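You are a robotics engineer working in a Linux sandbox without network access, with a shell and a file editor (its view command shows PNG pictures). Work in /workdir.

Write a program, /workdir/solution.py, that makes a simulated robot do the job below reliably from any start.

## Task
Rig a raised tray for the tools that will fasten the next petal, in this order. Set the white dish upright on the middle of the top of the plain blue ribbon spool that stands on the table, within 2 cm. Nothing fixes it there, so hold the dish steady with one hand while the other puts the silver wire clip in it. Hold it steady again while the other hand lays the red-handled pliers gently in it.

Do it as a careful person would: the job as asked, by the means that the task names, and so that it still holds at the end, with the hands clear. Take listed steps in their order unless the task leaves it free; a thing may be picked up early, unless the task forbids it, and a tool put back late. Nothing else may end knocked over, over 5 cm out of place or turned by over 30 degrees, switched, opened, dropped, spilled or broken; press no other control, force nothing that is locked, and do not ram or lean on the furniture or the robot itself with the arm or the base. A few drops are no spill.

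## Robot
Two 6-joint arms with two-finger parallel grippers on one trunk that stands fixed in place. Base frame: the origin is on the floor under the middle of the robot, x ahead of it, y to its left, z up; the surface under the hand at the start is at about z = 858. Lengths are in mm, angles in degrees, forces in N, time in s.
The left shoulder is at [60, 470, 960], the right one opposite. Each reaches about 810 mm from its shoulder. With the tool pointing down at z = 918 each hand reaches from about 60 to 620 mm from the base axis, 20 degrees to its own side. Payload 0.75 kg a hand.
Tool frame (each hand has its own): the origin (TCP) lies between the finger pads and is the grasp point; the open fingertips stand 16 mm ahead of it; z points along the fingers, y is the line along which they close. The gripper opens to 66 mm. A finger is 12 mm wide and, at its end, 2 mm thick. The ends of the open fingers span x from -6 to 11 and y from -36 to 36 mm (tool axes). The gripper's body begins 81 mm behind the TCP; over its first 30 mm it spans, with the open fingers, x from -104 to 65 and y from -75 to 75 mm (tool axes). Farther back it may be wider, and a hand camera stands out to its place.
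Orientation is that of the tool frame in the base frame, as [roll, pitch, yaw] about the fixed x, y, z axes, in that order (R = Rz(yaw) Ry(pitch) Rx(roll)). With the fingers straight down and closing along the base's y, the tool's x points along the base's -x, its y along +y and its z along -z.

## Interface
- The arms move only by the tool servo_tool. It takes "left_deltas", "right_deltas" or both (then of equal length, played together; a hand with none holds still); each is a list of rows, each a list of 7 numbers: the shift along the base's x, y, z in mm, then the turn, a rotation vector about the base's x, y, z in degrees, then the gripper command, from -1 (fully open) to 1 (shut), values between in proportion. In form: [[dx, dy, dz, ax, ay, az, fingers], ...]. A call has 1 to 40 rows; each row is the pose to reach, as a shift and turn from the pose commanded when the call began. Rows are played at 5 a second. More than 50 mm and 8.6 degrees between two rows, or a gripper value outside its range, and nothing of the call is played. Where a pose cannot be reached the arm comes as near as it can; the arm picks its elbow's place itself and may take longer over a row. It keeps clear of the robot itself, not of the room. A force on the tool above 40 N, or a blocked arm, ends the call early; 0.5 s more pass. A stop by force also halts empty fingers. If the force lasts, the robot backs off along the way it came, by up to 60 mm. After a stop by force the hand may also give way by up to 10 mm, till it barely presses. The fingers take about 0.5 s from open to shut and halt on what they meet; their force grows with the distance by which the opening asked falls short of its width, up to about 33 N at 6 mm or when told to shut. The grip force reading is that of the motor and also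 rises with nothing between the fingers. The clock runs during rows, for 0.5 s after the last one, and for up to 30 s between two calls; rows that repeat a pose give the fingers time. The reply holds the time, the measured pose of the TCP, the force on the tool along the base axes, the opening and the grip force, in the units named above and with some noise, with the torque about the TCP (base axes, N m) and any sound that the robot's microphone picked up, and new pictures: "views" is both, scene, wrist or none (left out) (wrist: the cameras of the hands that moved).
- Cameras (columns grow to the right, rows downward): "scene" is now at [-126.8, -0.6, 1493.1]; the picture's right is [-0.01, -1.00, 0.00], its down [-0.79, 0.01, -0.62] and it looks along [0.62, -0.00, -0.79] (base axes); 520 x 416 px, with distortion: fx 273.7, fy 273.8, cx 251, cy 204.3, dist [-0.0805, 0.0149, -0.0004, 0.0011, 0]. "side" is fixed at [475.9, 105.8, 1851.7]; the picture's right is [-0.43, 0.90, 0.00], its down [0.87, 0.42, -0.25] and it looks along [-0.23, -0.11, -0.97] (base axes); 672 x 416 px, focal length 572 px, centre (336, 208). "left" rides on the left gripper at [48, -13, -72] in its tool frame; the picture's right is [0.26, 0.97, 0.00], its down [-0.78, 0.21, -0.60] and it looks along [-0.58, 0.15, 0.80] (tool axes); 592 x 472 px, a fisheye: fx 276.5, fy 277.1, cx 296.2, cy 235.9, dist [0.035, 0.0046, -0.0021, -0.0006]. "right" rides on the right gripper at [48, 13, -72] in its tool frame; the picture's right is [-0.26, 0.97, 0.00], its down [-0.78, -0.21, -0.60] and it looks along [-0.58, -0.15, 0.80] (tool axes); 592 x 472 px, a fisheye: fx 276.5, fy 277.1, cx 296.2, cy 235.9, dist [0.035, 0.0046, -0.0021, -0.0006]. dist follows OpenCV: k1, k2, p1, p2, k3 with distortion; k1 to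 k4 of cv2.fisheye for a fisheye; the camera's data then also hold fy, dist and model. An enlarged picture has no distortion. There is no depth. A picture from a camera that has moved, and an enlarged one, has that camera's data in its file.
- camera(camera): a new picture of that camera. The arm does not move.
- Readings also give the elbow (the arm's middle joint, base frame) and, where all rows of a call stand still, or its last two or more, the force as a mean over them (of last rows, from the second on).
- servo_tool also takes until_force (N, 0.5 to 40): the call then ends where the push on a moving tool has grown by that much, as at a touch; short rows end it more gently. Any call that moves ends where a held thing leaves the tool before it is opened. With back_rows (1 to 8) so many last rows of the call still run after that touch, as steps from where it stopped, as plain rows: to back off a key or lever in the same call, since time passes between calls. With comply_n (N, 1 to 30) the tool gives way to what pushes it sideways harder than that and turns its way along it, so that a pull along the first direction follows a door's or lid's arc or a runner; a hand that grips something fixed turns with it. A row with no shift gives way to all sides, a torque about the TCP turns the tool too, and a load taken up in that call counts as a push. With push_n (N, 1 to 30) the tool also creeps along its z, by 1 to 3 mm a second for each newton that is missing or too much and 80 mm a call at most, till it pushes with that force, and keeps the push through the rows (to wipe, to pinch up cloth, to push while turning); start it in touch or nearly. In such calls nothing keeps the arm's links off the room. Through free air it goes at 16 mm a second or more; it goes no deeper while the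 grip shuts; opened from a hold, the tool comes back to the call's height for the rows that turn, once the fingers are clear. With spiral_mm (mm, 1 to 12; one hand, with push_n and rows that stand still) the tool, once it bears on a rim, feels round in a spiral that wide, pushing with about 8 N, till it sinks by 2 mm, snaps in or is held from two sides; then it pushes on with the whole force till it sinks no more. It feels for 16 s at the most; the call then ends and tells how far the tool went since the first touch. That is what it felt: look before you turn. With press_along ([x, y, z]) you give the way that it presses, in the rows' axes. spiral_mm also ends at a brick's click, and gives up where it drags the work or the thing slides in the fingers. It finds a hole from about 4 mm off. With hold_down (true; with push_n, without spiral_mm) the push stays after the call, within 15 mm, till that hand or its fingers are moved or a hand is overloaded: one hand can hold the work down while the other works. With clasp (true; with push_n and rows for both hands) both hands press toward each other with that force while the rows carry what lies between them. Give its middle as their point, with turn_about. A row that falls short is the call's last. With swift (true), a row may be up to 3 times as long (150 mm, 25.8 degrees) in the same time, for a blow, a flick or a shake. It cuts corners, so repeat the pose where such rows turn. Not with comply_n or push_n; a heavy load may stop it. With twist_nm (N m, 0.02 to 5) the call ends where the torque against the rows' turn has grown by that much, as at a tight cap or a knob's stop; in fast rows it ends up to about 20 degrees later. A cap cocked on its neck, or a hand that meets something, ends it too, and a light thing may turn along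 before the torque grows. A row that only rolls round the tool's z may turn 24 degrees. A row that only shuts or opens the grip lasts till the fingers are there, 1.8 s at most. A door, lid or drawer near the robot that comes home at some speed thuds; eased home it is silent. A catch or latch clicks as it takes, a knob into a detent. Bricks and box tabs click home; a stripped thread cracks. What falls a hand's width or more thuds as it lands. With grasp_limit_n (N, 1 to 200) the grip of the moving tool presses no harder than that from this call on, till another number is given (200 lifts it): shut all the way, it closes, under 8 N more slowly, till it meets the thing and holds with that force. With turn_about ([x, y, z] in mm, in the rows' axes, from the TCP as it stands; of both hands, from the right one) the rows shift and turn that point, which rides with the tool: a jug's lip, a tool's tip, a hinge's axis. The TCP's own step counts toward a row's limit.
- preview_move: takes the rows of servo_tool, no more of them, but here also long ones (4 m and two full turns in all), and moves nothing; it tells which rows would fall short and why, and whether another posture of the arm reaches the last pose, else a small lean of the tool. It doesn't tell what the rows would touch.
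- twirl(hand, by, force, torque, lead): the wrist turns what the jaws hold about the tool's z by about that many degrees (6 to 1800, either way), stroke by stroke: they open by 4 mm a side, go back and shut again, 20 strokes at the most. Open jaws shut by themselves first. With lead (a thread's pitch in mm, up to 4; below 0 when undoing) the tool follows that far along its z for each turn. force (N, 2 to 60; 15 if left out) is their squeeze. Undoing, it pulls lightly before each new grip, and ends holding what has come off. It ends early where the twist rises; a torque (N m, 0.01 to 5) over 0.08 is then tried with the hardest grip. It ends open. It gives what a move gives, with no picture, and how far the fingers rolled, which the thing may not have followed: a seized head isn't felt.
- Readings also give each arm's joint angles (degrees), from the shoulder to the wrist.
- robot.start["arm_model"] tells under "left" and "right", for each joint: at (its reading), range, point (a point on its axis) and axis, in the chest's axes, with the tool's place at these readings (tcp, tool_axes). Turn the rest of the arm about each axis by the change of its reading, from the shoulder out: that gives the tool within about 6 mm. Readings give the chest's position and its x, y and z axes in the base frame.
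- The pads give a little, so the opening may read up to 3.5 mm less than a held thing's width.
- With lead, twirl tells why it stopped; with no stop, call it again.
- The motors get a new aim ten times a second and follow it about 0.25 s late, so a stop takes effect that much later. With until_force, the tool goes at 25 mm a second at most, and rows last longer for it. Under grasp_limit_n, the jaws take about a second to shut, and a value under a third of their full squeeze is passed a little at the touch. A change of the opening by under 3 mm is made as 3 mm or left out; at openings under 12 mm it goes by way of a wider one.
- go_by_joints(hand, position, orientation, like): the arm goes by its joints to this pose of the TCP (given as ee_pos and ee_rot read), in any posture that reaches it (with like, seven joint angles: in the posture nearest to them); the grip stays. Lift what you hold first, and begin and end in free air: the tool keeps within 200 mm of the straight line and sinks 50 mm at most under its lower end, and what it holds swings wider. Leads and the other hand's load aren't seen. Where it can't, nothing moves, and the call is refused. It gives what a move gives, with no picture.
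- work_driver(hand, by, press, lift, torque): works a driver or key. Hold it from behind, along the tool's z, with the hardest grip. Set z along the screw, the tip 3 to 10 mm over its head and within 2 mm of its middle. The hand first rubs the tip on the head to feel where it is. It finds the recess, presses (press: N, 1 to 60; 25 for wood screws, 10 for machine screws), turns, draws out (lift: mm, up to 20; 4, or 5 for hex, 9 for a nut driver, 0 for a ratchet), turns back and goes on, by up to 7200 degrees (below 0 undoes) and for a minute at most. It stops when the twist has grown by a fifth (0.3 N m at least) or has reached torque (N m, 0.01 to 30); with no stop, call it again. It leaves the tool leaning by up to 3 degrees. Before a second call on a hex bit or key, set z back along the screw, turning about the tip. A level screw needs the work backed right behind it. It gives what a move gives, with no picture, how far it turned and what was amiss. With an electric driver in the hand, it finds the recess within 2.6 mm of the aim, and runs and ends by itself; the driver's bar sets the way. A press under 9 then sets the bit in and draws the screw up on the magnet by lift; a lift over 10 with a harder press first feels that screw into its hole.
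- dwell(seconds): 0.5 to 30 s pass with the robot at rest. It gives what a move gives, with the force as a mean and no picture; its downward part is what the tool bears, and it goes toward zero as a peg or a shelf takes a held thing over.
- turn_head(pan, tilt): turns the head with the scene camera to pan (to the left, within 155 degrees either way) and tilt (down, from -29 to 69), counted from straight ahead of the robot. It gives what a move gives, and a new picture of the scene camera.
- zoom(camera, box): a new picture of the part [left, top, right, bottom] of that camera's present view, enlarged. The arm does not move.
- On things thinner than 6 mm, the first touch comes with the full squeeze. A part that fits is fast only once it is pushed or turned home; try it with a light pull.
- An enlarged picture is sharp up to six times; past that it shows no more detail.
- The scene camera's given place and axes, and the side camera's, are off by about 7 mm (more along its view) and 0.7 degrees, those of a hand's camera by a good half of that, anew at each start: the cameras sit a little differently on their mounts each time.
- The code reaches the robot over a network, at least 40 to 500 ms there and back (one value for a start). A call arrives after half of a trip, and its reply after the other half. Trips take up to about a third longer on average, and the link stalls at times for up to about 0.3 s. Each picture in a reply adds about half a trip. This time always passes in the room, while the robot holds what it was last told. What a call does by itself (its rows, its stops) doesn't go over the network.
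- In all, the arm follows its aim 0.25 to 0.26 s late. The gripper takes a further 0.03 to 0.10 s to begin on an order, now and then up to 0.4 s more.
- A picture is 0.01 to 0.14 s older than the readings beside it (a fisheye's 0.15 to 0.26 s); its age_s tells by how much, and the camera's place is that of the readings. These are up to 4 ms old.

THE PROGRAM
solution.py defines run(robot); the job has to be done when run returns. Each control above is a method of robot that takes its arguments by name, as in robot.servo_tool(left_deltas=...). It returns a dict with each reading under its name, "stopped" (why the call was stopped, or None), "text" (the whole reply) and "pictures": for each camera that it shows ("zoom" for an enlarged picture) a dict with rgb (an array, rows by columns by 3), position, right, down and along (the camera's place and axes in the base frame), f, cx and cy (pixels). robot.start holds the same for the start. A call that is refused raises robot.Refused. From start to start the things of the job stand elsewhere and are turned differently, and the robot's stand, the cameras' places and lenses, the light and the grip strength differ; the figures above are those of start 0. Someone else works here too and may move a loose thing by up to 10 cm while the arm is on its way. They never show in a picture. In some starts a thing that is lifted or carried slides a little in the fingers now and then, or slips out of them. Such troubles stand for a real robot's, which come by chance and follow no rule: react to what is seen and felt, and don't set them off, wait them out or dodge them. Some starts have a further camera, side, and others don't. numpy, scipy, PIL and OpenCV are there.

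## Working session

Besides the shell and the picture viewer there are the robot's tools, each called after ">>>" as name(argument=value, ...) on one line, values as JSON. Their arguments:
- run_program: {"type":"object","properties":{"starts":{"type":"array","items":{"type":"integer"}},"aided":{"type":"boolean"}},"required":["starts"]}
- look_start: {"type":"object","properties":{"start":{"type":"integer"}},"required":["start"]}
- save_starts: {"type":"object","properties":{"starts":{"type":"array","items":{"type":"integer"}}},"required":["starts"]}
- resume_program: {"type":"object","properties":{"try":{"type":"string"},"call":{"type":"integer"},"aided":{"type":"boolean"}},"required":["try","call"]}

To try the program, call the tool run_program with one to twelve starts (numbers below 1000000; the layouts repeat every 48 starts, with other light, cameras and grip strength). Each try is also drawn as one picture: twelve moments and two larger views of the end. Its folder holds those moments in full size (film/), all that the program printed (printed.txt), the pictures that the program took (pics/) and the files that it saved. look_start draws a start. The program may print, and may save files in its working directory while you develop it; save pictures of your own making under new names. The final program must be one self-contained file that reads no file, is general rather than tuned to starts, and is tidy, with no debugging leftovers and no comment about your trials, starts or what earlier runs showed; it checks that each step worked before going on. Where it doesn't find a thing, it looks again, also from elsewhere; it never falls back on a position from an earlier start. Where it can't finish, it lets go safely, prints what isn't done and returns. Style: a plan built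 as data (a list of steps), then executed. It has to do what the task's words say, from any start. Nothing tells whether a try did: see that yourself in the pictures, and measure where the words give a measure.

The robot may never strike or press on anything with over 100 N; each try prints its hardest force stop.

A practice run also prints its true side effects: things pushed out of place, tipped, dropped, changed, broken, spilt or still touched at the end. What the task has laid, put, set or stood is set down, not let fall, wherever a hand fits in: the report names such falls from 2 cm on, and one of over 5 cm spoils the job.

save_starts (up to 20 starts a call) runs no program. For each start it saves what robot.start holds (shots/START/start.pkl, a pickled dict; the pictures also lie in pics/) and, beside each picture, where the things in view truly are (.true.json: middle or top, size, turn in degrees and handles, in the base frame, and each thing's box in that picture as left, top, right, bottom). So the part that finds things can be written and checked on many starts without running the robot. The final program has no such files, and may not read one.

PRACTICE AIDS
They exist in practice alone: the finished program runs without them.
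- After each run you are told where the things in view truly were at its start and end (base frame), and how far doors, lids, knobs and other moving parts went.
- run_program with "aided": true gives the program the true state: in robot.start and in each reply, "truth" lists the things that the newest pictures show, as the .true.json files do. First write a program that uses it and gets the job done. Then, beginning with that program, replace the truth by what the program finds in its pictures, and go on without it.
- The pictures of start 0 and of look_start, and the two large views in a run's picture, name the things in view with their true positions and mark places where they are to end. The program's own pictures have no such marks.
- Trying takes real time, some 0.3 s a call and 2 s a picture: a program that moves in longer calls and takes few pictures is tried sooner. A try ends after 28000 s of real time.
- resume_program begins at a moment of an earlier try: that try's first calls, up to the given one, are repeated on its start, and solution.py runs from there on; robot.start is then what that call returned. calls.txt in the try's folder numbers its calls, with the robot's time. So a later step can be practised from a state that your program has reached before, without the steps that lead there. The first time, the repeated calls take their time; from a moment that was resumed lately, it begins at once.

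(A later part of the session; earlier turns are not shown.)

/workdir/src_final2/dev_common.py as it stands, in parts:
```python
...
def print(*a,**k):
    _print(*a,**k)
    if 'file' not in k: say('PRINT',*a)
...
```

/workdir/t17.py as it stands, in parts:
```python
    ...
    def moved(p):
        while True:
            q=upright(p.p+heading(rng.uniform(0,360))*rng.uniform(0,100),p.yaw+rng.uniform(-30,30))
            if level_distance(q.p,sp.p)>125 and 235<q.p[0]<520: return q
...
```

View /workdir/v/ends.png

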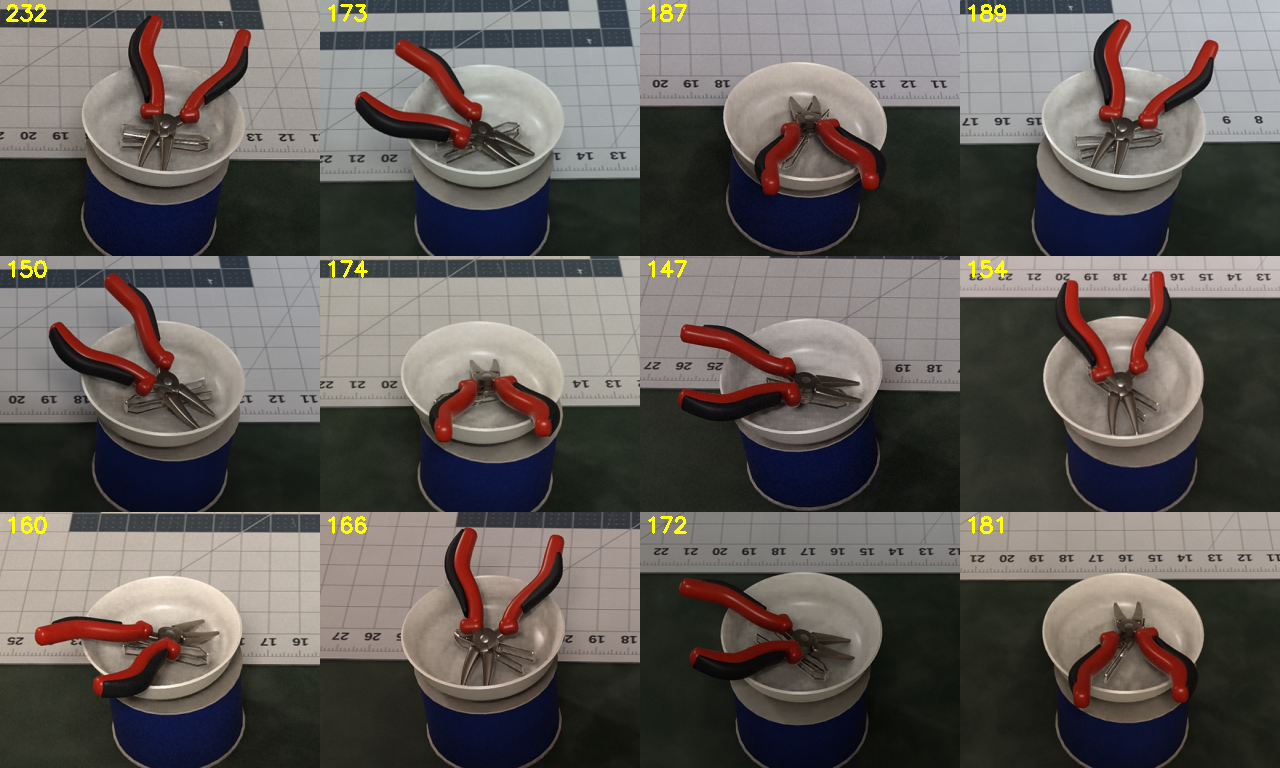

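View /workdir/v/moved.png

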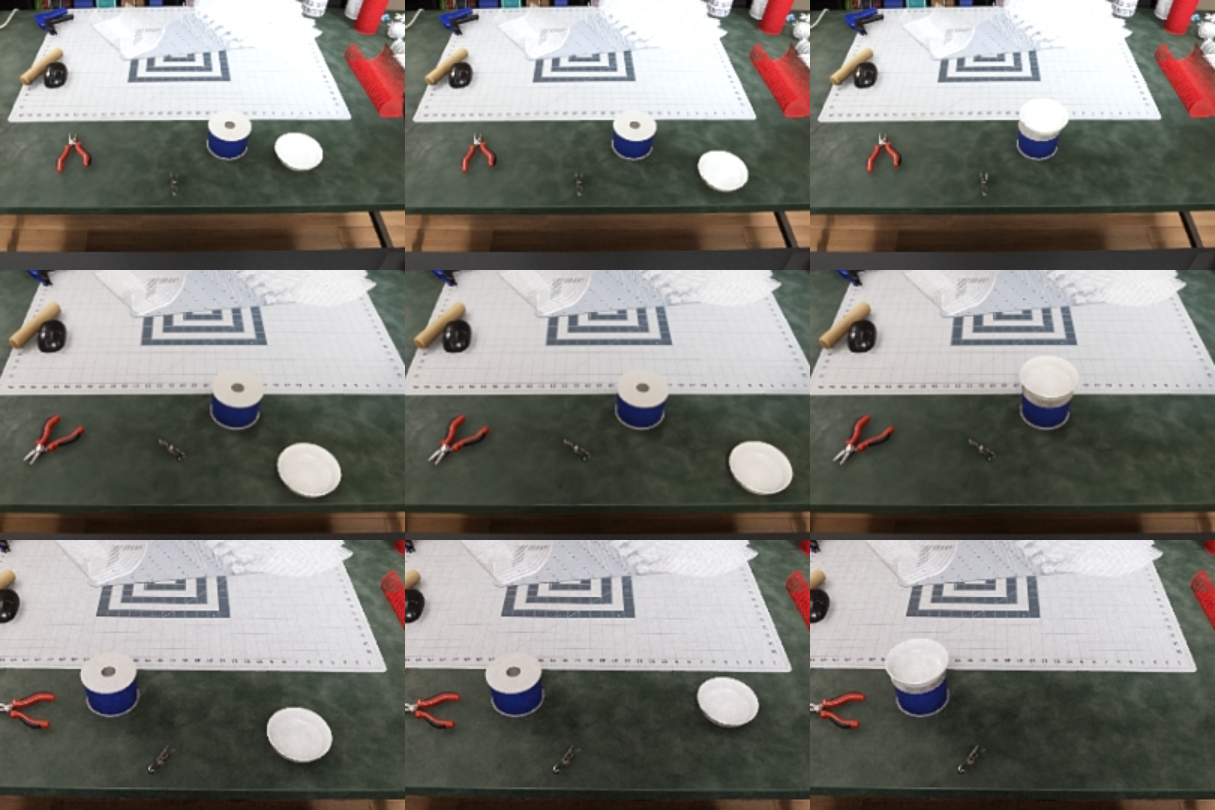

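>>> run_program(starts=[191,192,193,196,204,205,213,216,223,225,226,231])

```text
start 191: the program ran to its end; ended at 393 s after 163 calls; force stops 0; side effects: none; picture: runs/036_start191/film.png
truly, at the start (base frame, mm): sprinkle dish middle [423.0, -141.0, 875.0], turned 91.0 degrees; spare plain ribbon spool middle [406.0, -14.0, 892.0], turned -91.0 degrees; wire clip middle [250.0, 47.0, 863.0], turned -142.0 degrees; needle nose pliers middle [433.0, 144.0, 864.0], turned -121.0 degrees; wire clip jaw middle [242.0, 51.0, 863.0], turned to -0.0 degrees (shut 0.0, open 30.0); pliers handle middle [403.0, 172.0, 864.0], turned to -0.0 degrees (shut 0.0, open 17.0)
truly, at the end (base frame, mm): sprinkle dish middle [403.0, -19.0, 943.0], turned 111.0 degrees; spare plain ribbon spool middle [406.0, -14.0, 892.0], turned -91.0 degrees; wire clip middle [402.0, -22.0, 938.0], turned -131.0 degrees; needle nose pliers middle [395.0, 4.0, 958.0], turned -56.0 degrees; blue tub lid middle [600.0, 625.0, 916.0], turned -82.0 degrees; right mouse button middle [644.0, 383.0, 884.0], slid to -0.0 (shut 0.0, open 1.0); scroll wheel middle [641.0, 368.0, 881.0], turned to 0.0 degrees (shut 0.0, open 360.0); left mouse button middle [647.0, 355.0, 884.0], slid to -0.0 (shut 0.0, open 1.0); snowflake sprinkles tub middle [600.0, 625.0, 888.0], turned -82.0 degrees; red hat mesh square middle [630.0, -594.0, 885.0], its own corners [[497.0, -555.0, 921.0], [501.0, -636.0, 936.0], [763.0, -628.0, 939.0], [759.0, -541.0, 922.0]], 54% lying open
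truly, parts that move: wire clip jaw turns from 0 (shut) to 30 (open) degrees: -0 at the start, -0 to -0 on the way, -0 at the end; pliers handle turns from 0 (shut) to 17 (open) degrees: -0 at the start, -0 to -0 on the way, -0 at the end; right mouse button slides from 0 (shut) to 1 (open) mm: -0 at the start, -0 to -0 on the way, -0 at the end; scroll wheel turns from 0 (shut) to 360 (open) degrees: 0 at the start, 0 to 0 on the way, 0 at the end; left mouse button slides from 0 (shut) to 1 (open) mm: -0 at the start, -0 to -0 on the way, -0 at the end
Trouble: the dish is not where it was.
Done: the dish stands on the spool with the clip and the pliers in it.

start 192: the program ran to its end; ended at 372 s after 158 calls; force stops 0; side effects: none; picture: runs/036_start192/film.png
truly, at the start (base frame, mm): sprinkle dish middle [377.0, -199.0, 875.0], turned -129.0 degrees; spare plain ribbon spool middle [367.0, 39.0, 892.0], turned -179.0 degrees; wire clip middle [250.0, 215.0, 863.0], turned 33.0 degrees; needle nose pliers middle [367.0, 313.0, 864.0], turned 98.0 degrees; pliers handle middle [408.0, 309.0, 864.0], turned to -0.0 degrees (shut 0.0, open 17.0); wire clip jaw middle [258.0, 210.0, 863.0], turned to -0.0 degrees (shut 0.0, open 30.0); left mouse button middle [647.0, 405.0, 884.0], slid to -0.0 (shut 0.0, open 1.0); right mouse button middle [644.0, 433.0, 884.0], slid to -0.0 (shut 0.0, open 1.0); computer mouse middle [674.0, 422.0, 878.0], turned -84.0 degrees
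truly, at the end (base frame, mm): sprinkle dish middle [367.0, 42.0, 943.0], turned -120.0 degrees; spare plain ribbon spool middle [367.0, 39.0, 892.0], turned -179.0 degrees; wire clip middle [362.0, 46.0, 938.0], turned 50.0 degrees; needle nose pliers middle [384.0, 25.0, 958.0], turned 155.0 degrees; pliers handle middle [407.0, 58.0, 964.0], turned to -0.0 degrees (shut 0.0, open 17.0); wire clip jaw middle [370.0, 44.0, 938.0], turned to -0.0 degrees (shut 0.0, open 30.0); right mouse button middle [644.0, 433.0, 884.0], slid to -0.0 (shut 0.0, open 1.0); red hat mesh square middle [630.0, -544.0, 885.0], its own corners [[497.0, -505.0, 921.0], [501.0, -586.0, 936.0], [763.0, -578.0, 939.0], [759.0, -491.0, 922.0]], 54% lying open; left mouse button middle [647.0, 405.0, 884.0], slid to -0.0 (shut 0.0, open 1.0)
truly, parts that move: pliers handle turns from 0 (shut) to 17 (open) degrees: -0 at the start, -0 to -0 on the way, -0 at the end; wire clip jaw turns from 0 (shut) to 30 (open) degrees: -0 at the start, -0 to -0 on the way, -0 at the end; left mouse button slides from 0 (shut) to 1 (open) mm: -0 at the start, -0 to -0 on the way, -0 at the end; right mouse button slides from 0 (shut) to 1 (open) mm: -0 at the start, -0 to -0 on the way, -0 at the end; scroll wheel turns from 0 (shut) to 360 (open) degrees: 0 at the start, 0 to 0 on the way, 0 at the end
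Done: the dish stands on the spool with the clip and the pliers in it.

start 193: the program ran to its end; ended at 445 s after 192 calls; force stops 0; side effects: none; picture: runs/036_start193/film.png
truly, at the start (base frame, mm): sprinkle dish middle [419.0, -184.0, 875.0], turned 90.0 degrees; spare plain ribbon spool middle [487.0, 12.0, 892.0], turned -41.0 degrees; wire clip middle [291.0, 11.0, 863.0], turned 26.0 degrees; needle nose pliers middle [461.0, 215.0, 864.0], turned -121.0 degrees; pliers handle middle [431.0, 243.0, 864.0], turned to -0.0 degrees (shut 0.0, open 17.0); wire clip jaw middle [298.0, 5.0, 864.0], turned to -0.0 degrees (shut 0.0, open 30.0)
truly, at the end (base frame, mm): sprinkle dish middle [480.0, 13.0, 943.0], turned 74.0 degrees; spare plain ribbon spool middle [487.0, 12.0, 892.0], turned -41.0 degrees; wire clip middle [476.0, 13.0, 938.0], turned 54.0 degrees; needle nose pliers middle [498.0, 25.0, 959.0], turned -119.0 degrees
truly, parts that move: pliers handle turns from 0 (shut) to 17 (open) degrees: -0 at the start, -0 to -0 on the way, -0 at the end; wire clip jaw turns from 0 (shut) to 30 (open) degrees: -0 at the start, -0 to 2.9 on the way, -0 at the end; left mouse button slides from 0 (shut) to 1 (open) mm: -0 at the start, -0 to -0 on the way, -0 at the end; right mouse button slides from 0 (shut) to 1 (open) mm: -0 at the start, -0 to -0 on the way, -0 at the end; scroll wheel turns from 0 (shut) to 360 (open) degrees: 0 at the start, 0 to 0 on the way, 0 at the end
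Trouble: the fingers do not get round the clip.
Done: the dish stands on the spool with the clip and the pliers in it.

start 196: the program ran to its end; ended at 523 s after 188 calls; force stops 0; side effects: none; picture: runs/036_start196/film.png
truly, at the start (base frame, mm): sprinkle dish middle [299.0, -146.0, 875.0], turned -112.0 degrees; spare plain ribbon spool middle [428.0, 28.0, 892.0], turned -90.0 degrees; wire clip middle [339.0, 55.0, 863.0], turned 59.0 degrees; needle nose pliers middle [373.0, 231.0, 864.0], turned -172.0 degrees; pliers handle middle [376.0, 272.0, 864.0], turned to -0.0 degrees (shut 0.0, open 17.0); wire clip jaw middle [348.0, 54.0, 863.0], turned to -0.0 degrees (shut 0.0, open 30.0); left mouse button middle [647.0, 355.0, 884.0], slid to -0.0 (shut 0.0, open 1.0); scroll wheel middle [641.0, 368.0, 881.0], turned to 0.0 degrees (shut 0.0, open 360.0); right mouse button middle [644.0, 383.0, 884.0], slid to -0.0 (shut 0.0, open 1.0); computer mouse middle [674.0, 372.0, 878.0], turned -84.0 degrees; wooden dowel middle [715.0, 420.0, 876.0], turned 155.0 degrees
truly, at the end (base frame, mm): sprinkle dish middle [429.0, 29.0, 943.0], turned -117.0 degrees; spare plain ribbon spool middle [428.0, 28.0, 892.0], turned -90.0 degrees; wire clip middle [432.0, 23.0, 938.0], turned -58.0 degrees; needle nose pliers middle [427.0, 48.0, 959.0], turned -60.0 degrees; blue tub lid middle [600.0, 625.0, 916.0], turned -82.0 degrees; pliers handle middle [388.0, 35.0, 964.0], turned to -0.0 degrees (shut 0.0, open 17.0); right mouse button middle [644.0, 383.0, 884.0], slid to -0.0 (shut 0.0, open 1.0); left mouse button middle [647.0, 355.0, 884.0], slid to -0.0 (shut 0.0, open 1.0); snowflake sprinkles tub middle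 [600.0, 625.0, 888.0], turned -82.0 degrees; red hat mesh square middle [630.0, -594.0, 885.0], its own corners [[497.0, -555.0, 921.0], [501.0, -636.0, 936.0], [763.0, -628.0, 939.0], [759.0, -541.0, 922.0]], 54% lying open
truly, parts that move: pliers handle turns from 0 (shut) to 17 (open) degrees: -0 at the start, -0 to -0 on the way, -0 at the end; wire clip jaw turns from 0 (shut) to 30 (open) degrees: -0 at the start, -0 to 13.5 on the way, -0 at the end; left mouse button slides from 0 (shut) to 1 (open) mm: -0 at the start, -0 to -0 on the way, -0 at the end; scroll wheel turns from 0 (shut) to 360 (open) degrees: 0 at the start, 0 to 0 on the way, 0 at the end; right mouse button slides from 0 (shut) to 1 (open) mm: -0 at the start, -0 to -0 on the way, -0 at the end
Trouble: the dish is not where it was.
Trouble: the right hand does not see the clip.
Done: the dish stands on the spool with the clip and the pliers in it.

start 204: the program ran to its end; ended at 380 s after 162 calls; force stops 0; side effects: none; picture: runs/036_start204/film.png
truly, at the start (base frame, mm): sprinkle dish middle [355.0, -174.0, 875.0], turned 7.0 degrees; spare plain ribbon spool middle [434.0, 9.0, 892.0], turned -40.0 degrees; wire clip middle [303.0, -14.0, 863.0], turned 177.0 degrees; needle nose pliers middle [373.0, 145.0, 864.0], turned 18.0 degrees; pliers handle middle [377.0, 104.0, 864.0], turned to -0.0 degrees (shut 0.0, open 17.0); wire clip jaw middle [300.0, -6.0, 863.0], turned to -0.0 degrees (shut 0.0, open 30.0); left mouse button middle [647.0, 305.0, 884.0], slid to -0.0 (shut 0.0, open 1.0); scroll wheel middle [641.0, 319.0, 881.0], turned to 0.0 degrees (shut 0.0, open 360.0); right mouse button middle [644.0, 333.0, 884.0],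 slid to -0.0 (shut 0.0, open 1.0); computer mouse middle [674.0, 322.0, 878.0], turned -84.0 degrees
truly, at the end (base frame, mm): sprinkle dish middle [428.0, 6.0, 943.0], turned 13.0 degrees; spare plain ribbon spool middle [434.0, 9.0, 892.0], turned -40.0 degrees; wire clip middle [428.0, 3.0, 938.0], turned -128.0 degrees; needle nose pliers middle [407.0, 16.0, 958.0], turned 0.0 degrees; blue tub lid middle [600.0, 575.0, 916.0], turned -82.0 degrees; snowflake sprinkles tub middle [600.0, 575.0, 888.0], turned -82.0 degrees; right mouse button middle [644.0, 333.0, 884.0], slid to -0.0 (shut 0.0, open 1.0); scroll wheel middle [641.0, 319.0, 881.0], turned to 0.0 degrees (shut 0.0, open 360.0); left mouse button middle [647.0, 305.0, 884.0], slid to -0.0 (shut 0.0, open 1.0); pliers handle middle [399.0, -24.0, 964.0], turned to -0.0 degrees (shut 0.0, open 17.0)
truly, parts that move: pliers handle turns from 0 (shut) to 17 (open) degrees: -0 at the start, -0 to 3.1 on the way, -0 at the end; wire clip jaw turns from 0 (shut) to 30 (open) degrees: -0 at the start, -0 to 1.5 on the way, -0 at the end; left mouse button slides from 0 (shut) to 1 (open) mm: -0 at the start, -0 to -0 on the way, -0 at the end; scroll wheel turns from 0 (shut) to 360 (open) degrees: 0 at the start, 0 to 0 on the way, 0 at the end; right mouse button slides from 0 (shut) to 1 (open) mm: -0 at the start, -0 to -0 on the way, -0 at the end
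Trouble: the dish is not where it was.
Done: the dish stands on the spool with the clip and the pliers in it.

start 205: the program ran to its end; ended at 376 s after 164 calls; force stops 0; side effects: none; picture: runs/036_start205/film.png
truly, at the start (base frame, mm): sprinkle dish middle [406.0, -277.0, 875.0], turned 53.0 degrees; spare plain ribbon spool middle [402.0, -50.0, 892.0], turned -55.0 degrees; wire clip middle [286.0, 95.0, 863.0], turned 90.0 degrees; needle nose pliers middle [374.0, 141.0, 864.0], turned -104.0 degrees; wire clip jaw middle [294.0, 98.0, 863.0], turned to -0.0 degrees (shut 0.0, open 30.0); pliers handle middle [337.0, 159.0, 864.0], turned to -0.0 degrees (shut 0.0, open 17.0)
truly, at the end (base frame, mm): sprinkle dish middle [400.0, -48.0, 943.0], turned 57.0 degrees; spare plain ribbon spool middle [402.0, -50.0, 892.0], turned -55.0 degrees; wire clip middle [395.0, -52.0, 938.0], turned 85.0 degrees; needle nose pliers middle [419.0, -45.0, 959.0], turned -143.0 degrees; blue tub lid middle [600.0, 575.0, 916.0], turned -82.0 degrees; snowflake sprinkles tub middle [600.0, 575.0, 888.0], turned -82.0 degrees; wire clip jaw middle [403.0, -49.0, 938.0], turned to -0.0 degrees (shut 0.0, open 30.0); right mouse button middle [644.0, 333.0, 884.0], slid to -0.0 (shut 0.0, open 1.0)
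truly, parts that move: wire clip jaw turns from 0 (shut) to 30 (open) degrees: -0 at the start, -0 to -0 on the way, -0 at the end; pliers handle turns from 0 (shut) to 17 (open) degrees: -0 at the start, -0 to -0 on the way, -0 at the end; right mouse button slides from 0 (shut) to 1 (open) mm: -0 at the start, -0 to -0 on the way, -0 at the end; left mouse button slides from 0 (shut) to 1 (open) mm: -0 at the start, -0 to -0 on the way, -0 at the end; scroll wheel turns from 0 (shut) to 360 (open) degrees: 0 at the start, 0 to 0 on the way, 0 at the end
Done: the dish stands on the spool with the clip and the pliers in it.

start 213: the program ran to its end; ended at 395 s after 181 calls; force stops 0; side effects: none; picture: runs/036_start213/film.png
truly, at the start (base frame, mm): sprinkle dish middle [379.0, -201.0, 875.0], turned 0.0 degrees; spare plain ribbon spool middle [470.0, 52.0, 892.0], turned -39.0 degrees; wire clip middle [336.0, 123.0, 863.0], turned -46.0 degrees; needle nose pliers middle [390.0, 209.0, 864.0], turned -5.0 degrees; pliers handle middle [378.0, 170.0, 864.0], turned to -0.0 degrees (shut 0.0, open 17.0); wire clip jaw middle [333.0, 115.0, 863.0], turned to -0.0 degrees (shut 0.0, open 30.0)
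truly, at the end (base frame, mm): sprinkle dish middle [472.0, 57.0, 943.0], turned -13.0 degrees; spare plain ribbon spool middle [470.0, 52.0, 892.0], turned -39.0 degrees; wire clip middle [479.0, 60.0, 938.0], turned -117.0 degrees; needle nose pliers middle [457.0, 76.0, 958.0], turned -35.0 degrees; pliers handle middle [429.0, 47.0, 965.0], turned to -0.0 degrees (shut 0.0, open 17.0)
truly, parts that move: pliers handle turns from 0 (shut) to 17 (open) degrees: -0 at the start, -0 to -0 on the way, -0 at the end; wire clip jaw turns from 0 (shut) to 30 (open) degrees: -0 at the start, -0 to -0 on the way, -0 at the end; left mouse button slides from 0 (shut) to 1 (open) mm: -0 at the start, -0 to -0 on the way, -0 at the end; right mouse button slides from 0 (shut) to 1 (open) mm: -0 at the start, -0 to -0 on the way, -0 at the end; scroll wheel turns from 0 (shut) to 360 (open) degrees: 0 at the start, 0 to 0 on the way, 0 at the end
Trouble: the dish is not where it was.
Done: the dish stands on the spool with the clip and the pliers in it.

start 216: the program ran to its end; ended at 424 s after 156 calls; force stops 0; side effects: none; picture: runs/036_start216/film.png
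truly, at the start (base frame, mm): sprinkle dish middle [357.0, -247.0, 875.0], turned 12.0 degrees; spare plain ribbon spool middle [378.0, -9.0, 892.0], turned -26.0 degrees; wire clip middle [413.0, 119.0, 863.0], turned 127.0 degrees; needle nose pliers middle [353.0, 246.0, 864.0], turned 82.0 degrees; wire clip jaw middle [417.0, 127.0, 863.0], turned to -0.0 degrees (shut 0.0, open 30.0); pliers handle middle [392.0, 232.0, 864.0], turned to -0.0 degrees (shut 0.0, open 17.0)
truly, at the end (base frame, mm): sprinkle dish middle [385.0, -8.0, 943.0], turned 7.0 degrees; spare plain ribbon spool middle [378.0, -9.0, 892.0], turned -26.0 degrees; wire clip middle [381.0, -11.0, 938.0], turned 140.0 degrees; needle nose pliers middle [365.0, 2.0, 958.0], turned 1.0 degrees; pliers handle middle [358.0, -38.0, 964.0], turned to -0.0 degrees (shut 0.0, open 17.0)
truly, parts that move: wire clip jaw turns from 0 (shut) to 30 (open) degrees: -0 at the start, -0 to -0 on the way, -0 at the end; pliers handle turns from 0 (shut) to 17 (open) degrees: -0 at the start, -0 to -0 on the way, -0 at the end; left mouse button slides from 0 (shut) to 1 (open) mm: -0 at the start, -0 to -0 on the way, -0 at the end; scroll wheel turns from 0 (shut) to 360 (open) degrees: 0 at the start, 0 to 0 on the way, 0 at the end; right mouse button slides from 0 (shut) to 1 (open) mm: -0 at the start, -0 to -0 on the way, -0 at the end
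Done: the dish stands on the spool with the clip and the pliers in it.

start 223: the program ran to its end; ended at 371 s after 154 calls; force stops 0; side effects: none; picture: runs/036_start223/film.png
truly, at the start (base frame, mm): sprinkle dish middle [369.0, -350.0, 875.0], turned 61.0 degrees; spare plain ribbon spool middle [487.0, -23.0, 892.0], turned 98.0 degrees; wire clip middle [378.0, -51.0, 863.0], turned -31.0 degrees; needle nose pliers middle [472.0, 179.0, 864.0], turned -141.0 degrees; pliers handle middle [453.0, 216.0, 864.0], turned to -0.0 degrees (shut 0.0, open 17.0); wire clip jaw middle [377.0, -60.0, 863.0], turned to -0.0 degrees (shut 0.0, open 30.0); left mouse button middle [697.0, 305.0, 884.0], slid to -0.0 (shut 0.0, open 1.0)
truly, at the end (base frame, mm): sprinkle dish middle [488.0, -28.0, 943.0], turned 56.0 degrees; spare plain ribbon spool middle [487.0, -23.0, 892.0], turned 98.0 degrees; wire clip middle [487.0, -20.0, 938.0], turned -63.0 degrees; needle nose pliers middle [511.0, -18.0, 958.0], turned -133.0 degrees; blue tub lid middle [650.0, 575.0, 916.0], turned -82.0 degrees
truly, parts that move: pliers handle turns from 0 (shut) to 17 (open) degrees: -0 at the start, -0 to -0 on the way, -0 at the end; wire clip jaw turns from 0 (shut) to 30 (open) degrees: -0 at the start, -0 to -0 on the way, -0 at the end; left mouse button slides from 0 (shut) to 1 (open) mm: -0 at the start, -0 to -0 on the way, -0 at the end; right mouse button slides from 0 (shut) to 1 (open) mm: -0 at the start, -0 to -0 on the way, -0 at the end; scroll wheel turns from 0 (shut) to 360 (open) degrees: 0 at the start, 0 to 0 on the way, 0 at the end
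Done: the dish stands on the spool with the clip and the pliers in it.

start 225: the program ran to its end; ended at 383 s after 157 calls; force stops 0; side effects: none; picture: runs/036_start225/film.png
truly, at the start (base frame, mm): sprinkle dish middle [333.0, -170.0, 875.0], turned 125.0 degrees; spare plain ribbon spool middle [410.0, 10.0, 892.0], turned 161.0 degrees; wire clip middle [320.0, 204.0, 863.0], turned -101.0 degrees; needle nose pliers middle [469.0, 186.0, 864.0], turned -80.0 degrees; wire clip jaw middle [311.0, 202.0, 863.0], turned to -0.0 degrees (shut 0.0, open 30.0); pliers handle middle [428.0, 188.0, 864.0], turned to -0.0 degrees (shut 0.0, open 17.0); left mouse button middle [697.0, 405.0, 884.0], slid to -0.0 (shut 0.0, open 1.0); right mouse button middle [694.0, 433.0, 884.0], slid to -0.0 (shut 0.0, open 1.0); computer mouse middle [724.0, 422.0, 878.0], turned -84.0 degrees
truly, at the end (base frame, mm): sprinkle dish middle [408.0, 13.0, 943.0], turned 136.0 degrees; spare plain ribbon spool middle [410.0, 10.0, 892.0], turned 161.0 degrees; wire clip middle [409.0, 14.0, 938.0], turned -109.0 degrees; needle nose pliers middle [405.0, 37.0, 958.0], turned -58.0 degrees; pliers handle middle [368.0, 22.0, 964.0], turned to -0.0 degrees (shut 0.0, open 17.0)
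truly, parts that move: wire clip jaw turns from 0 (shut) to 30 (open) degrees: -0 at the start, -0 to 3.1 on the way, -0 at the end; pliers handle turns from 0 (shut) to 17 (open) degrees: -0 at the start, -0 to -0 on the way, -0 at the end; left mouse button slides from 0 (shut) to 1 (open) mm: -0 at the start, -0 to -0 on the way, -0 at the end; right mouse button slides from 0 (shut) to 1 (open) mm: -0 at the start, -0 to -0 on the way, -0 at the end; scroll wheel turns from 0 (shut) to 360 (open) degrees: 0 at the start, 0 to 0 on the way, 0 at the end
Done: the dish stands on the spool with the clip and the pliers in it.

start 226: the program ran to its end; ended at 595 s after 216 calls; force stops 0; side effects: none; picture: runs/036_start226/film.png
truly, at the start (base frame, mm): sprinkle dish middle [398.0, -262.0, 875.0], turned 173.0 degrees; spare plain ribbon spool middle [486.0, -15.0, 892.0], turned 78.0 degrees; wire clip middle [397.0, -22.0, 863.0], turned -115.0 degrees; needle nose pliers middle [412.0, 179.0, 864.0], turned 85.0 degrees; wire clip jaw middle [389.0, -22.0, 863.0], turned to -0.0 degrees (shut 0.0, open 30.0); pliers handle middle [451.0, 166.0, 864.0], turned to -0.0 degrees (shut 0.0, open 17.0)
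truly, at the end (base frame, mm): sprinkle dish middle [478.0, -17.0, 943.0], turned -176.0 degrees; spare plain ribbon spool middle [486.0, -15.0, 892.0], turned 78.0 degrees; wire clip middle [480.0, -12.0, 938.0], turned -79.0 degrees; needle nose pliers middle [455.0, -10.0, 958.0], turned 2.0 degrees; pliers handle middle [449.0, -50.0, 964.0], turned to -0.0 degrees (shut 0.0, open 17.0); blue tub lid middle [650.0, 575.0, 916.0], turned -82.0 degrees
truly, parts that move: wire clip jaw turns from 0 (shut) to 30 (open) degrees: -0 at the start, -0 to -0 on the way, -0 at the end; pliers handle turns from 0 (shut) to 17 (open) degrees: -0 at the start, -0 to -0 on the way, -0 at the end; left mouse button slides from 0 (shut) to 1 (open) mm: -0 at the start, -0 to -0 on the way, -0 at the end; scroll wheel turns from 0 (shut) to 360 (open) degrees: 0 at the start, 0 to 0 on the way, 0 at the end; right mouse button slides from 0 (shut) to 1 (open) mm: -0 at the start, -0 to -0 on the way, -0 at the end
Trouble: the right arm was stopped in row 5 (right hand): the held thing left the tool; the commanded pose is now the measured one.
Done: the dish stands on the spool with the clip and the pliers in it.

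start 231: the program ran to its end; ended at 382 s after 159 calls; force stops 0; side effects: none; picture: runs/036_start231/film.png
truly, at the start (base frame, mm): sprinkle dish middle [414.0, -128.0, 875.0], turned 18.0 degrees; spare plain ribbon spool middle [409.0, 19.0, 892.0], turned 163.0 degrees; wire clip middle [273.0, 50.0, 863.0], turned 51.0 degrees; needle nose pliers middle [389.0, 292.0, 864.0], turned -152.0 degrees; wire clip jaw middle [282.0, 48.0, 863.0], turned to -0.0 degrees (shut 0.0, open 30.0); pliers handle middle [378.0, 331.0, 864.0], turned to -0.0 degrees (shut 0.0, open 17.0); left mouse button middle [647.0, 405.0, 884.0], slid to -0.0 (shut 0.0, open 1.0); scroll wheel middle [641.0, 418.0, 881.0], turned to 0.0 degrees (shut 0.0, open 360.0); right mouse button middle [644.0, 433.0, 884.0], slid to -0.0 (shut 0.0, open 1.0); computer mouse middle [674.0, 422.0, 878.0], turned -84.0 degrees
truly, at the end (base frame, mm): sprinkle dish middle [410.0, 17.0, 943.0], turned 22.0 degrees; spare plain ribbon spool middle [409.0, 19.0, 892.0], turned 163.0 degrees; wire clip middle [410.0, 21.0, 938.0], turned 36.0 degrees; needle nose pliers middle [404.0, 40.0, 958.0], turned -61.0 degrees; pliers handle middle [366.0, 27.0, 965.0], turned to -0.0 degrees (shut 0.0, open 17.0); red hat mesh square middle [630.0, -544.0, 885.0], its own corners [[497.0, -505.0, 921.0], [501.0, -586.0, 936.0], [763.0, -578.0, 939.0], [759.0, -491.0, 922.0]], 54% lying open; right mouse button middle [644.0, 433.0, 884.0], slid to -0.0 (shut 0.0, open 1.0); left mouse button middle [647.0, 405.0, 884.0], slid to -0.0 (shut 0.0, open 1.0)
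truly, parts that move: wire clip jaw turns from 0 (shut) to 30 (open) degrees: -0 at the start, -0 to 3 on the way, -0 at the end; pliers handle turns from 0 (shut) to 17 (open) degrees: -0 at the start, -0 to -0 on the way, -0 at the end; left mouse button slides from 0 (shut) to 1 (open) mm: -0 at the start, -0 to -0 on the way, -0 at the end; scroll wheel turns from 0 (shut) to 360 (open) degrees: 0 at the start, 0 to 0 on the way, 0 at the end; right mouse button slides from 0 (shut) to 1 (open) mm: -0 at the start, -0 to -0 on the way, -0 at the end
Done: the dish stands on the spool with the clip and the pliers in it.
```

```bash
cd /workdir && python3 - <<'EOF'
import glob,cv2,numpy as np
ims=[]
for s in (191,192,193,196,204,205,213,216,223,225,226,231):
    f=sorted(glob.glob(f'runs/036_start{s}/pics/*_zoom.png'))[-1]
    im=cv2.resize(cv2.imread(f),(280,224),interpolation=cv2.INTER_AREA); cv2.putText(im,str(s),(5,20),0,0.7,(0,255,255),2); ims.append(im)
cv2.imwrite('v/ends.png',np.vstack([np.hstack(ims[i:i+4]) for i in (0,4,8)]))
rows=[]
for s in (226,196,193):
    zs=sorted(glob.glob(f'runs/036_start{s}/pics/*_scene.png'))[1:]
    print(s,[z[-13:-10] for z in zs])
    t=[cv2.resize(cv2.imread(z)[130:280,140:360],(220,150)) for z in zs][:6]
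    rows.append(np.hstack(t+[np.zeros_like(t[0])]*(6-len(t))))
cv2.imwrite('v/moved.png',np.vstack(rows))
EOF
md5sum solution.py runs/036_start231/solution.py runs/035_start232/solution.py; sed -n 1,8p solution.py; grep -n "#" solution.py | grep -v "^[0-9]*:# ---\|# --" | wc -l
```

```text
226 ['004', '058', '124', '183', '248']
196 ['004', '030', '070', '085', '158', '215']
193 ['004', '061', '104', '167', '220']
d443e86507c436d3efbf7ac2a1864ff7  solution.py
d443e86507c436d3efbf7ac2a1864ff7  runs/036_start231/solution.py
d443e86507c436d3efbf7ac2a1864ff7  runs/035_start232/solution.py
"""Rig a raised tray: the dish onto the spool, then the clip and the pliers into it while the other hand holds it.

The job is the list PLAN at the end of this file. The head's camera finds the things and checks every stage; the
hands' cameras correct the arms on the way, and whatever is set down is lowered till it is felt to bear.
"""
from collections import namedtuple
from copy import copy
from functools import partial
33
```

View /workdir/v/ends.png

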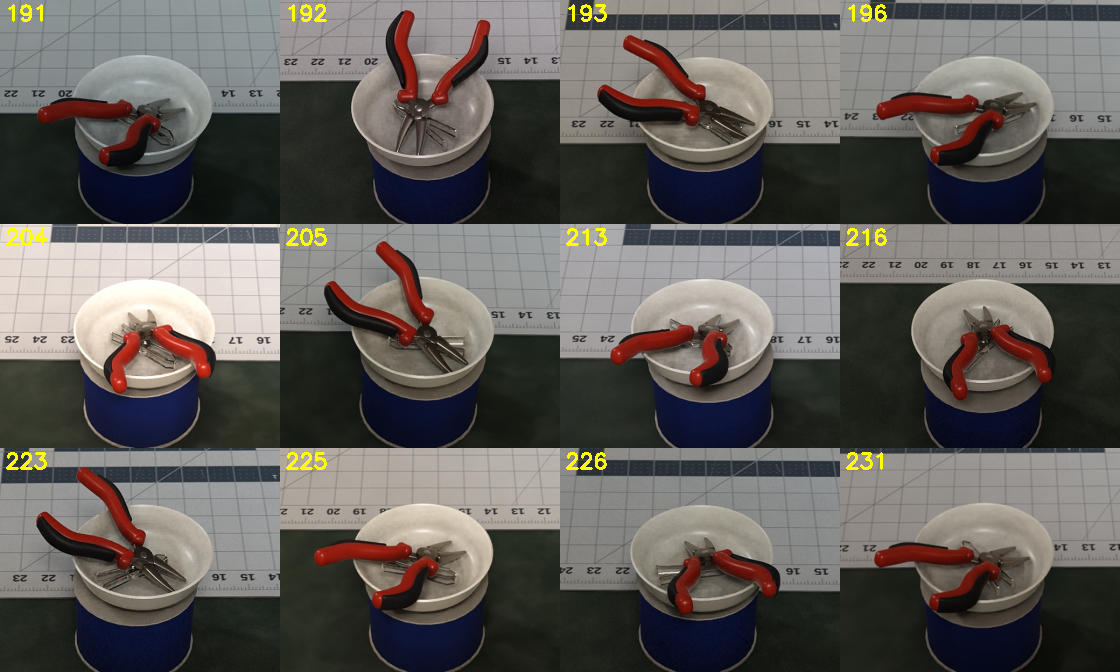

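View /workdir/v/moved.png

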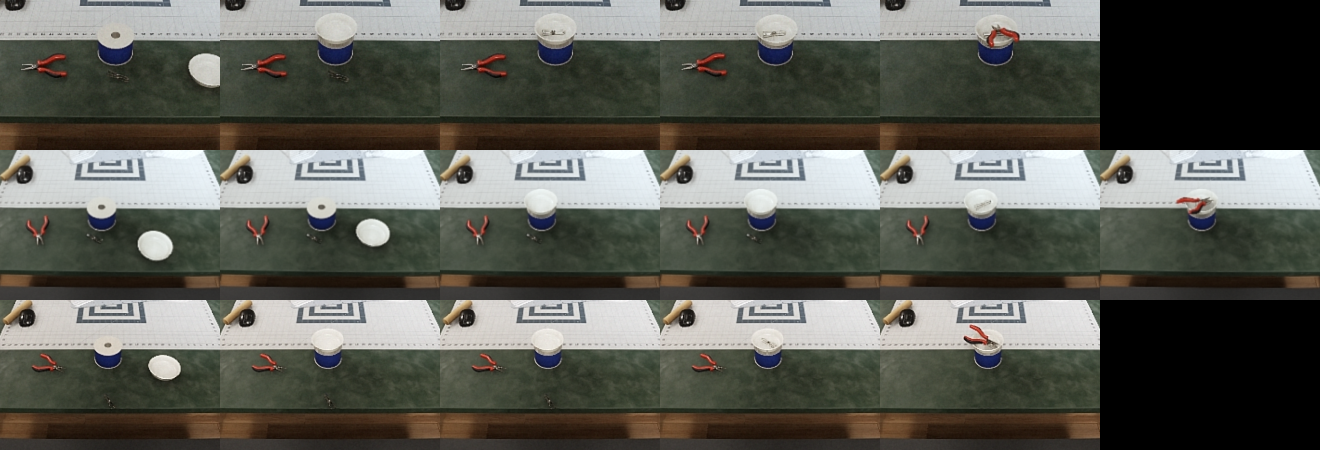

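```bash
cd /workdir && ls runs/036_start226/pics | grep png | awk -F_ '$1>=124 && $1<=185' | tr '\n' ' '; echo; grep -n "turn_head" runs/036_start226/calls.txt; awk '$1>=108 && $1<=158' runs/036_start226/calls.txt | tr '\n' ';' ; python3 - <<'EOF'
import glob,cv2,numpy as np
fs=[f for f in sorted(glob.glob('runs/036_start226/pics/*.png')) if 124<int(f.split('/')[-1][:3])<=190 and ('left' in f or 'right' in f)]
ims=[]
for f in fs[-8:]:
    im=cv2.resize(cv2.imread(f),(296,236),interpolation=cv2.INTER_AREA); cv2.putText(im,f.split('/')[-1][:-4],(5,20),0,0.7,(0,255,255),2); ims.append(im)
ims+=[np.zeros_like(ims[0])]*(8-len(ims))
cv2.imwrite('v/a.png',np.vstack([np.hstack(ims[:4]),np.hstack(ims[4:])]))
EOF
```

```text
124_scene.png 125_zoom.png 126_zoom.png 127_zoom.png 128_zoom.png 129_zoom.png 133_left.png 136_left.png 140_left.png 145_left.png 149_left.png 157_right.png 159_right.png 183_scene.png 184_zoom.png 185_zoom.png 
3:3 11.5 s turn_head
44:44 114.3 s turn_head
98:98 270.6 s turn_head
150:150 418.7 s turn_head
209:209 589.5 s turn_head
108 296.7 s servo_tool;109 297.1 s camera;110 300.1 s servo_tool;111 302.5 s servo_tool;112 302.9 s camera;113 306.8 s servo_tool;114 309.4 s servo_tool;115 311.9 s servo_tool;116 314.5 s servo_tool;117 314.9 s camera;118 319.8 s servo_tool;119 322.5 s servo_tool;120 323.0 s camera;121 330.8 s servo_tool;122 332.7 s servo_tool;123 337.2 s servo_tool;124 339.0 s servo_tool;125 340.9 s servo_tool;126 347.6 s servo_tool;127 348.0 s camera;128 351.2 s servo_tool;129 351.6 s camera;130 354.2 s servo_tool;131 357.1 s servo_tool;132 358.3 s servo_tool;133 360.9 s servo_tool;134 366.9 s servo_tool;135 368.6 s servo_tool;136 374.5 s servo_tool;137 376.4 s servo_tool;138 378.9 s servo_tool;139 381.5 s servo_tool;140 384.1 s servo_tool;141 386.6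 s servo_tool;142 387.7 s servo_tool;143 391.5 s servo_tool;144 395.0 s servo_tool;145 396.1 s servo_tool;146 399.2 s servo_tool;147 403.0 s servo_tool;148 410.4 s servo_tool;149 417.3 s servo_tool;150 418.7 s turn_head;151 419.4 s zoom;152 419.9 s zoom;153 420.5 s zoom;154 421.1 s zoom;155 422.2 s zoom;156 426.6 s servo_tool;157 435.6 s servo_tool;158 440.5 s servo_tool;
```

View /workdir/v/a.png

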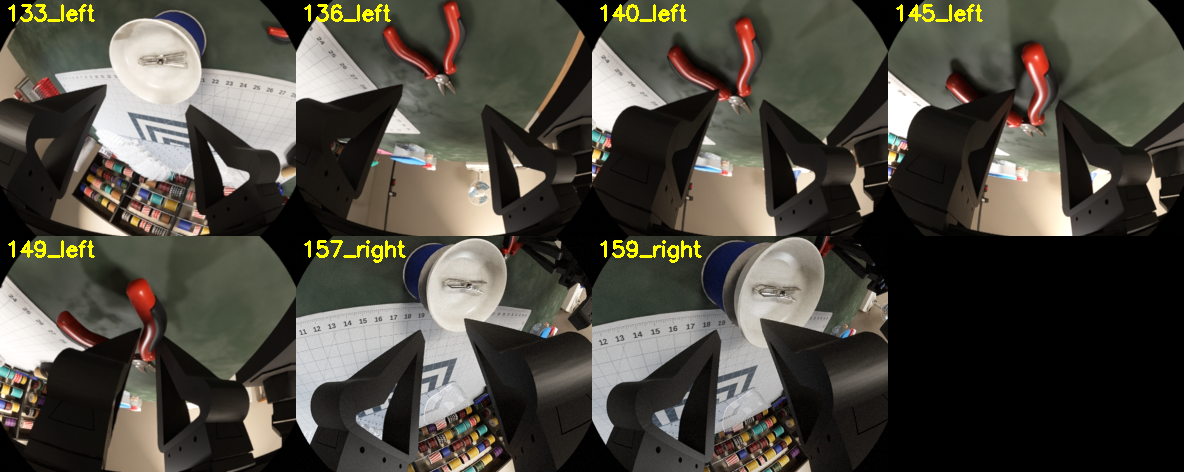

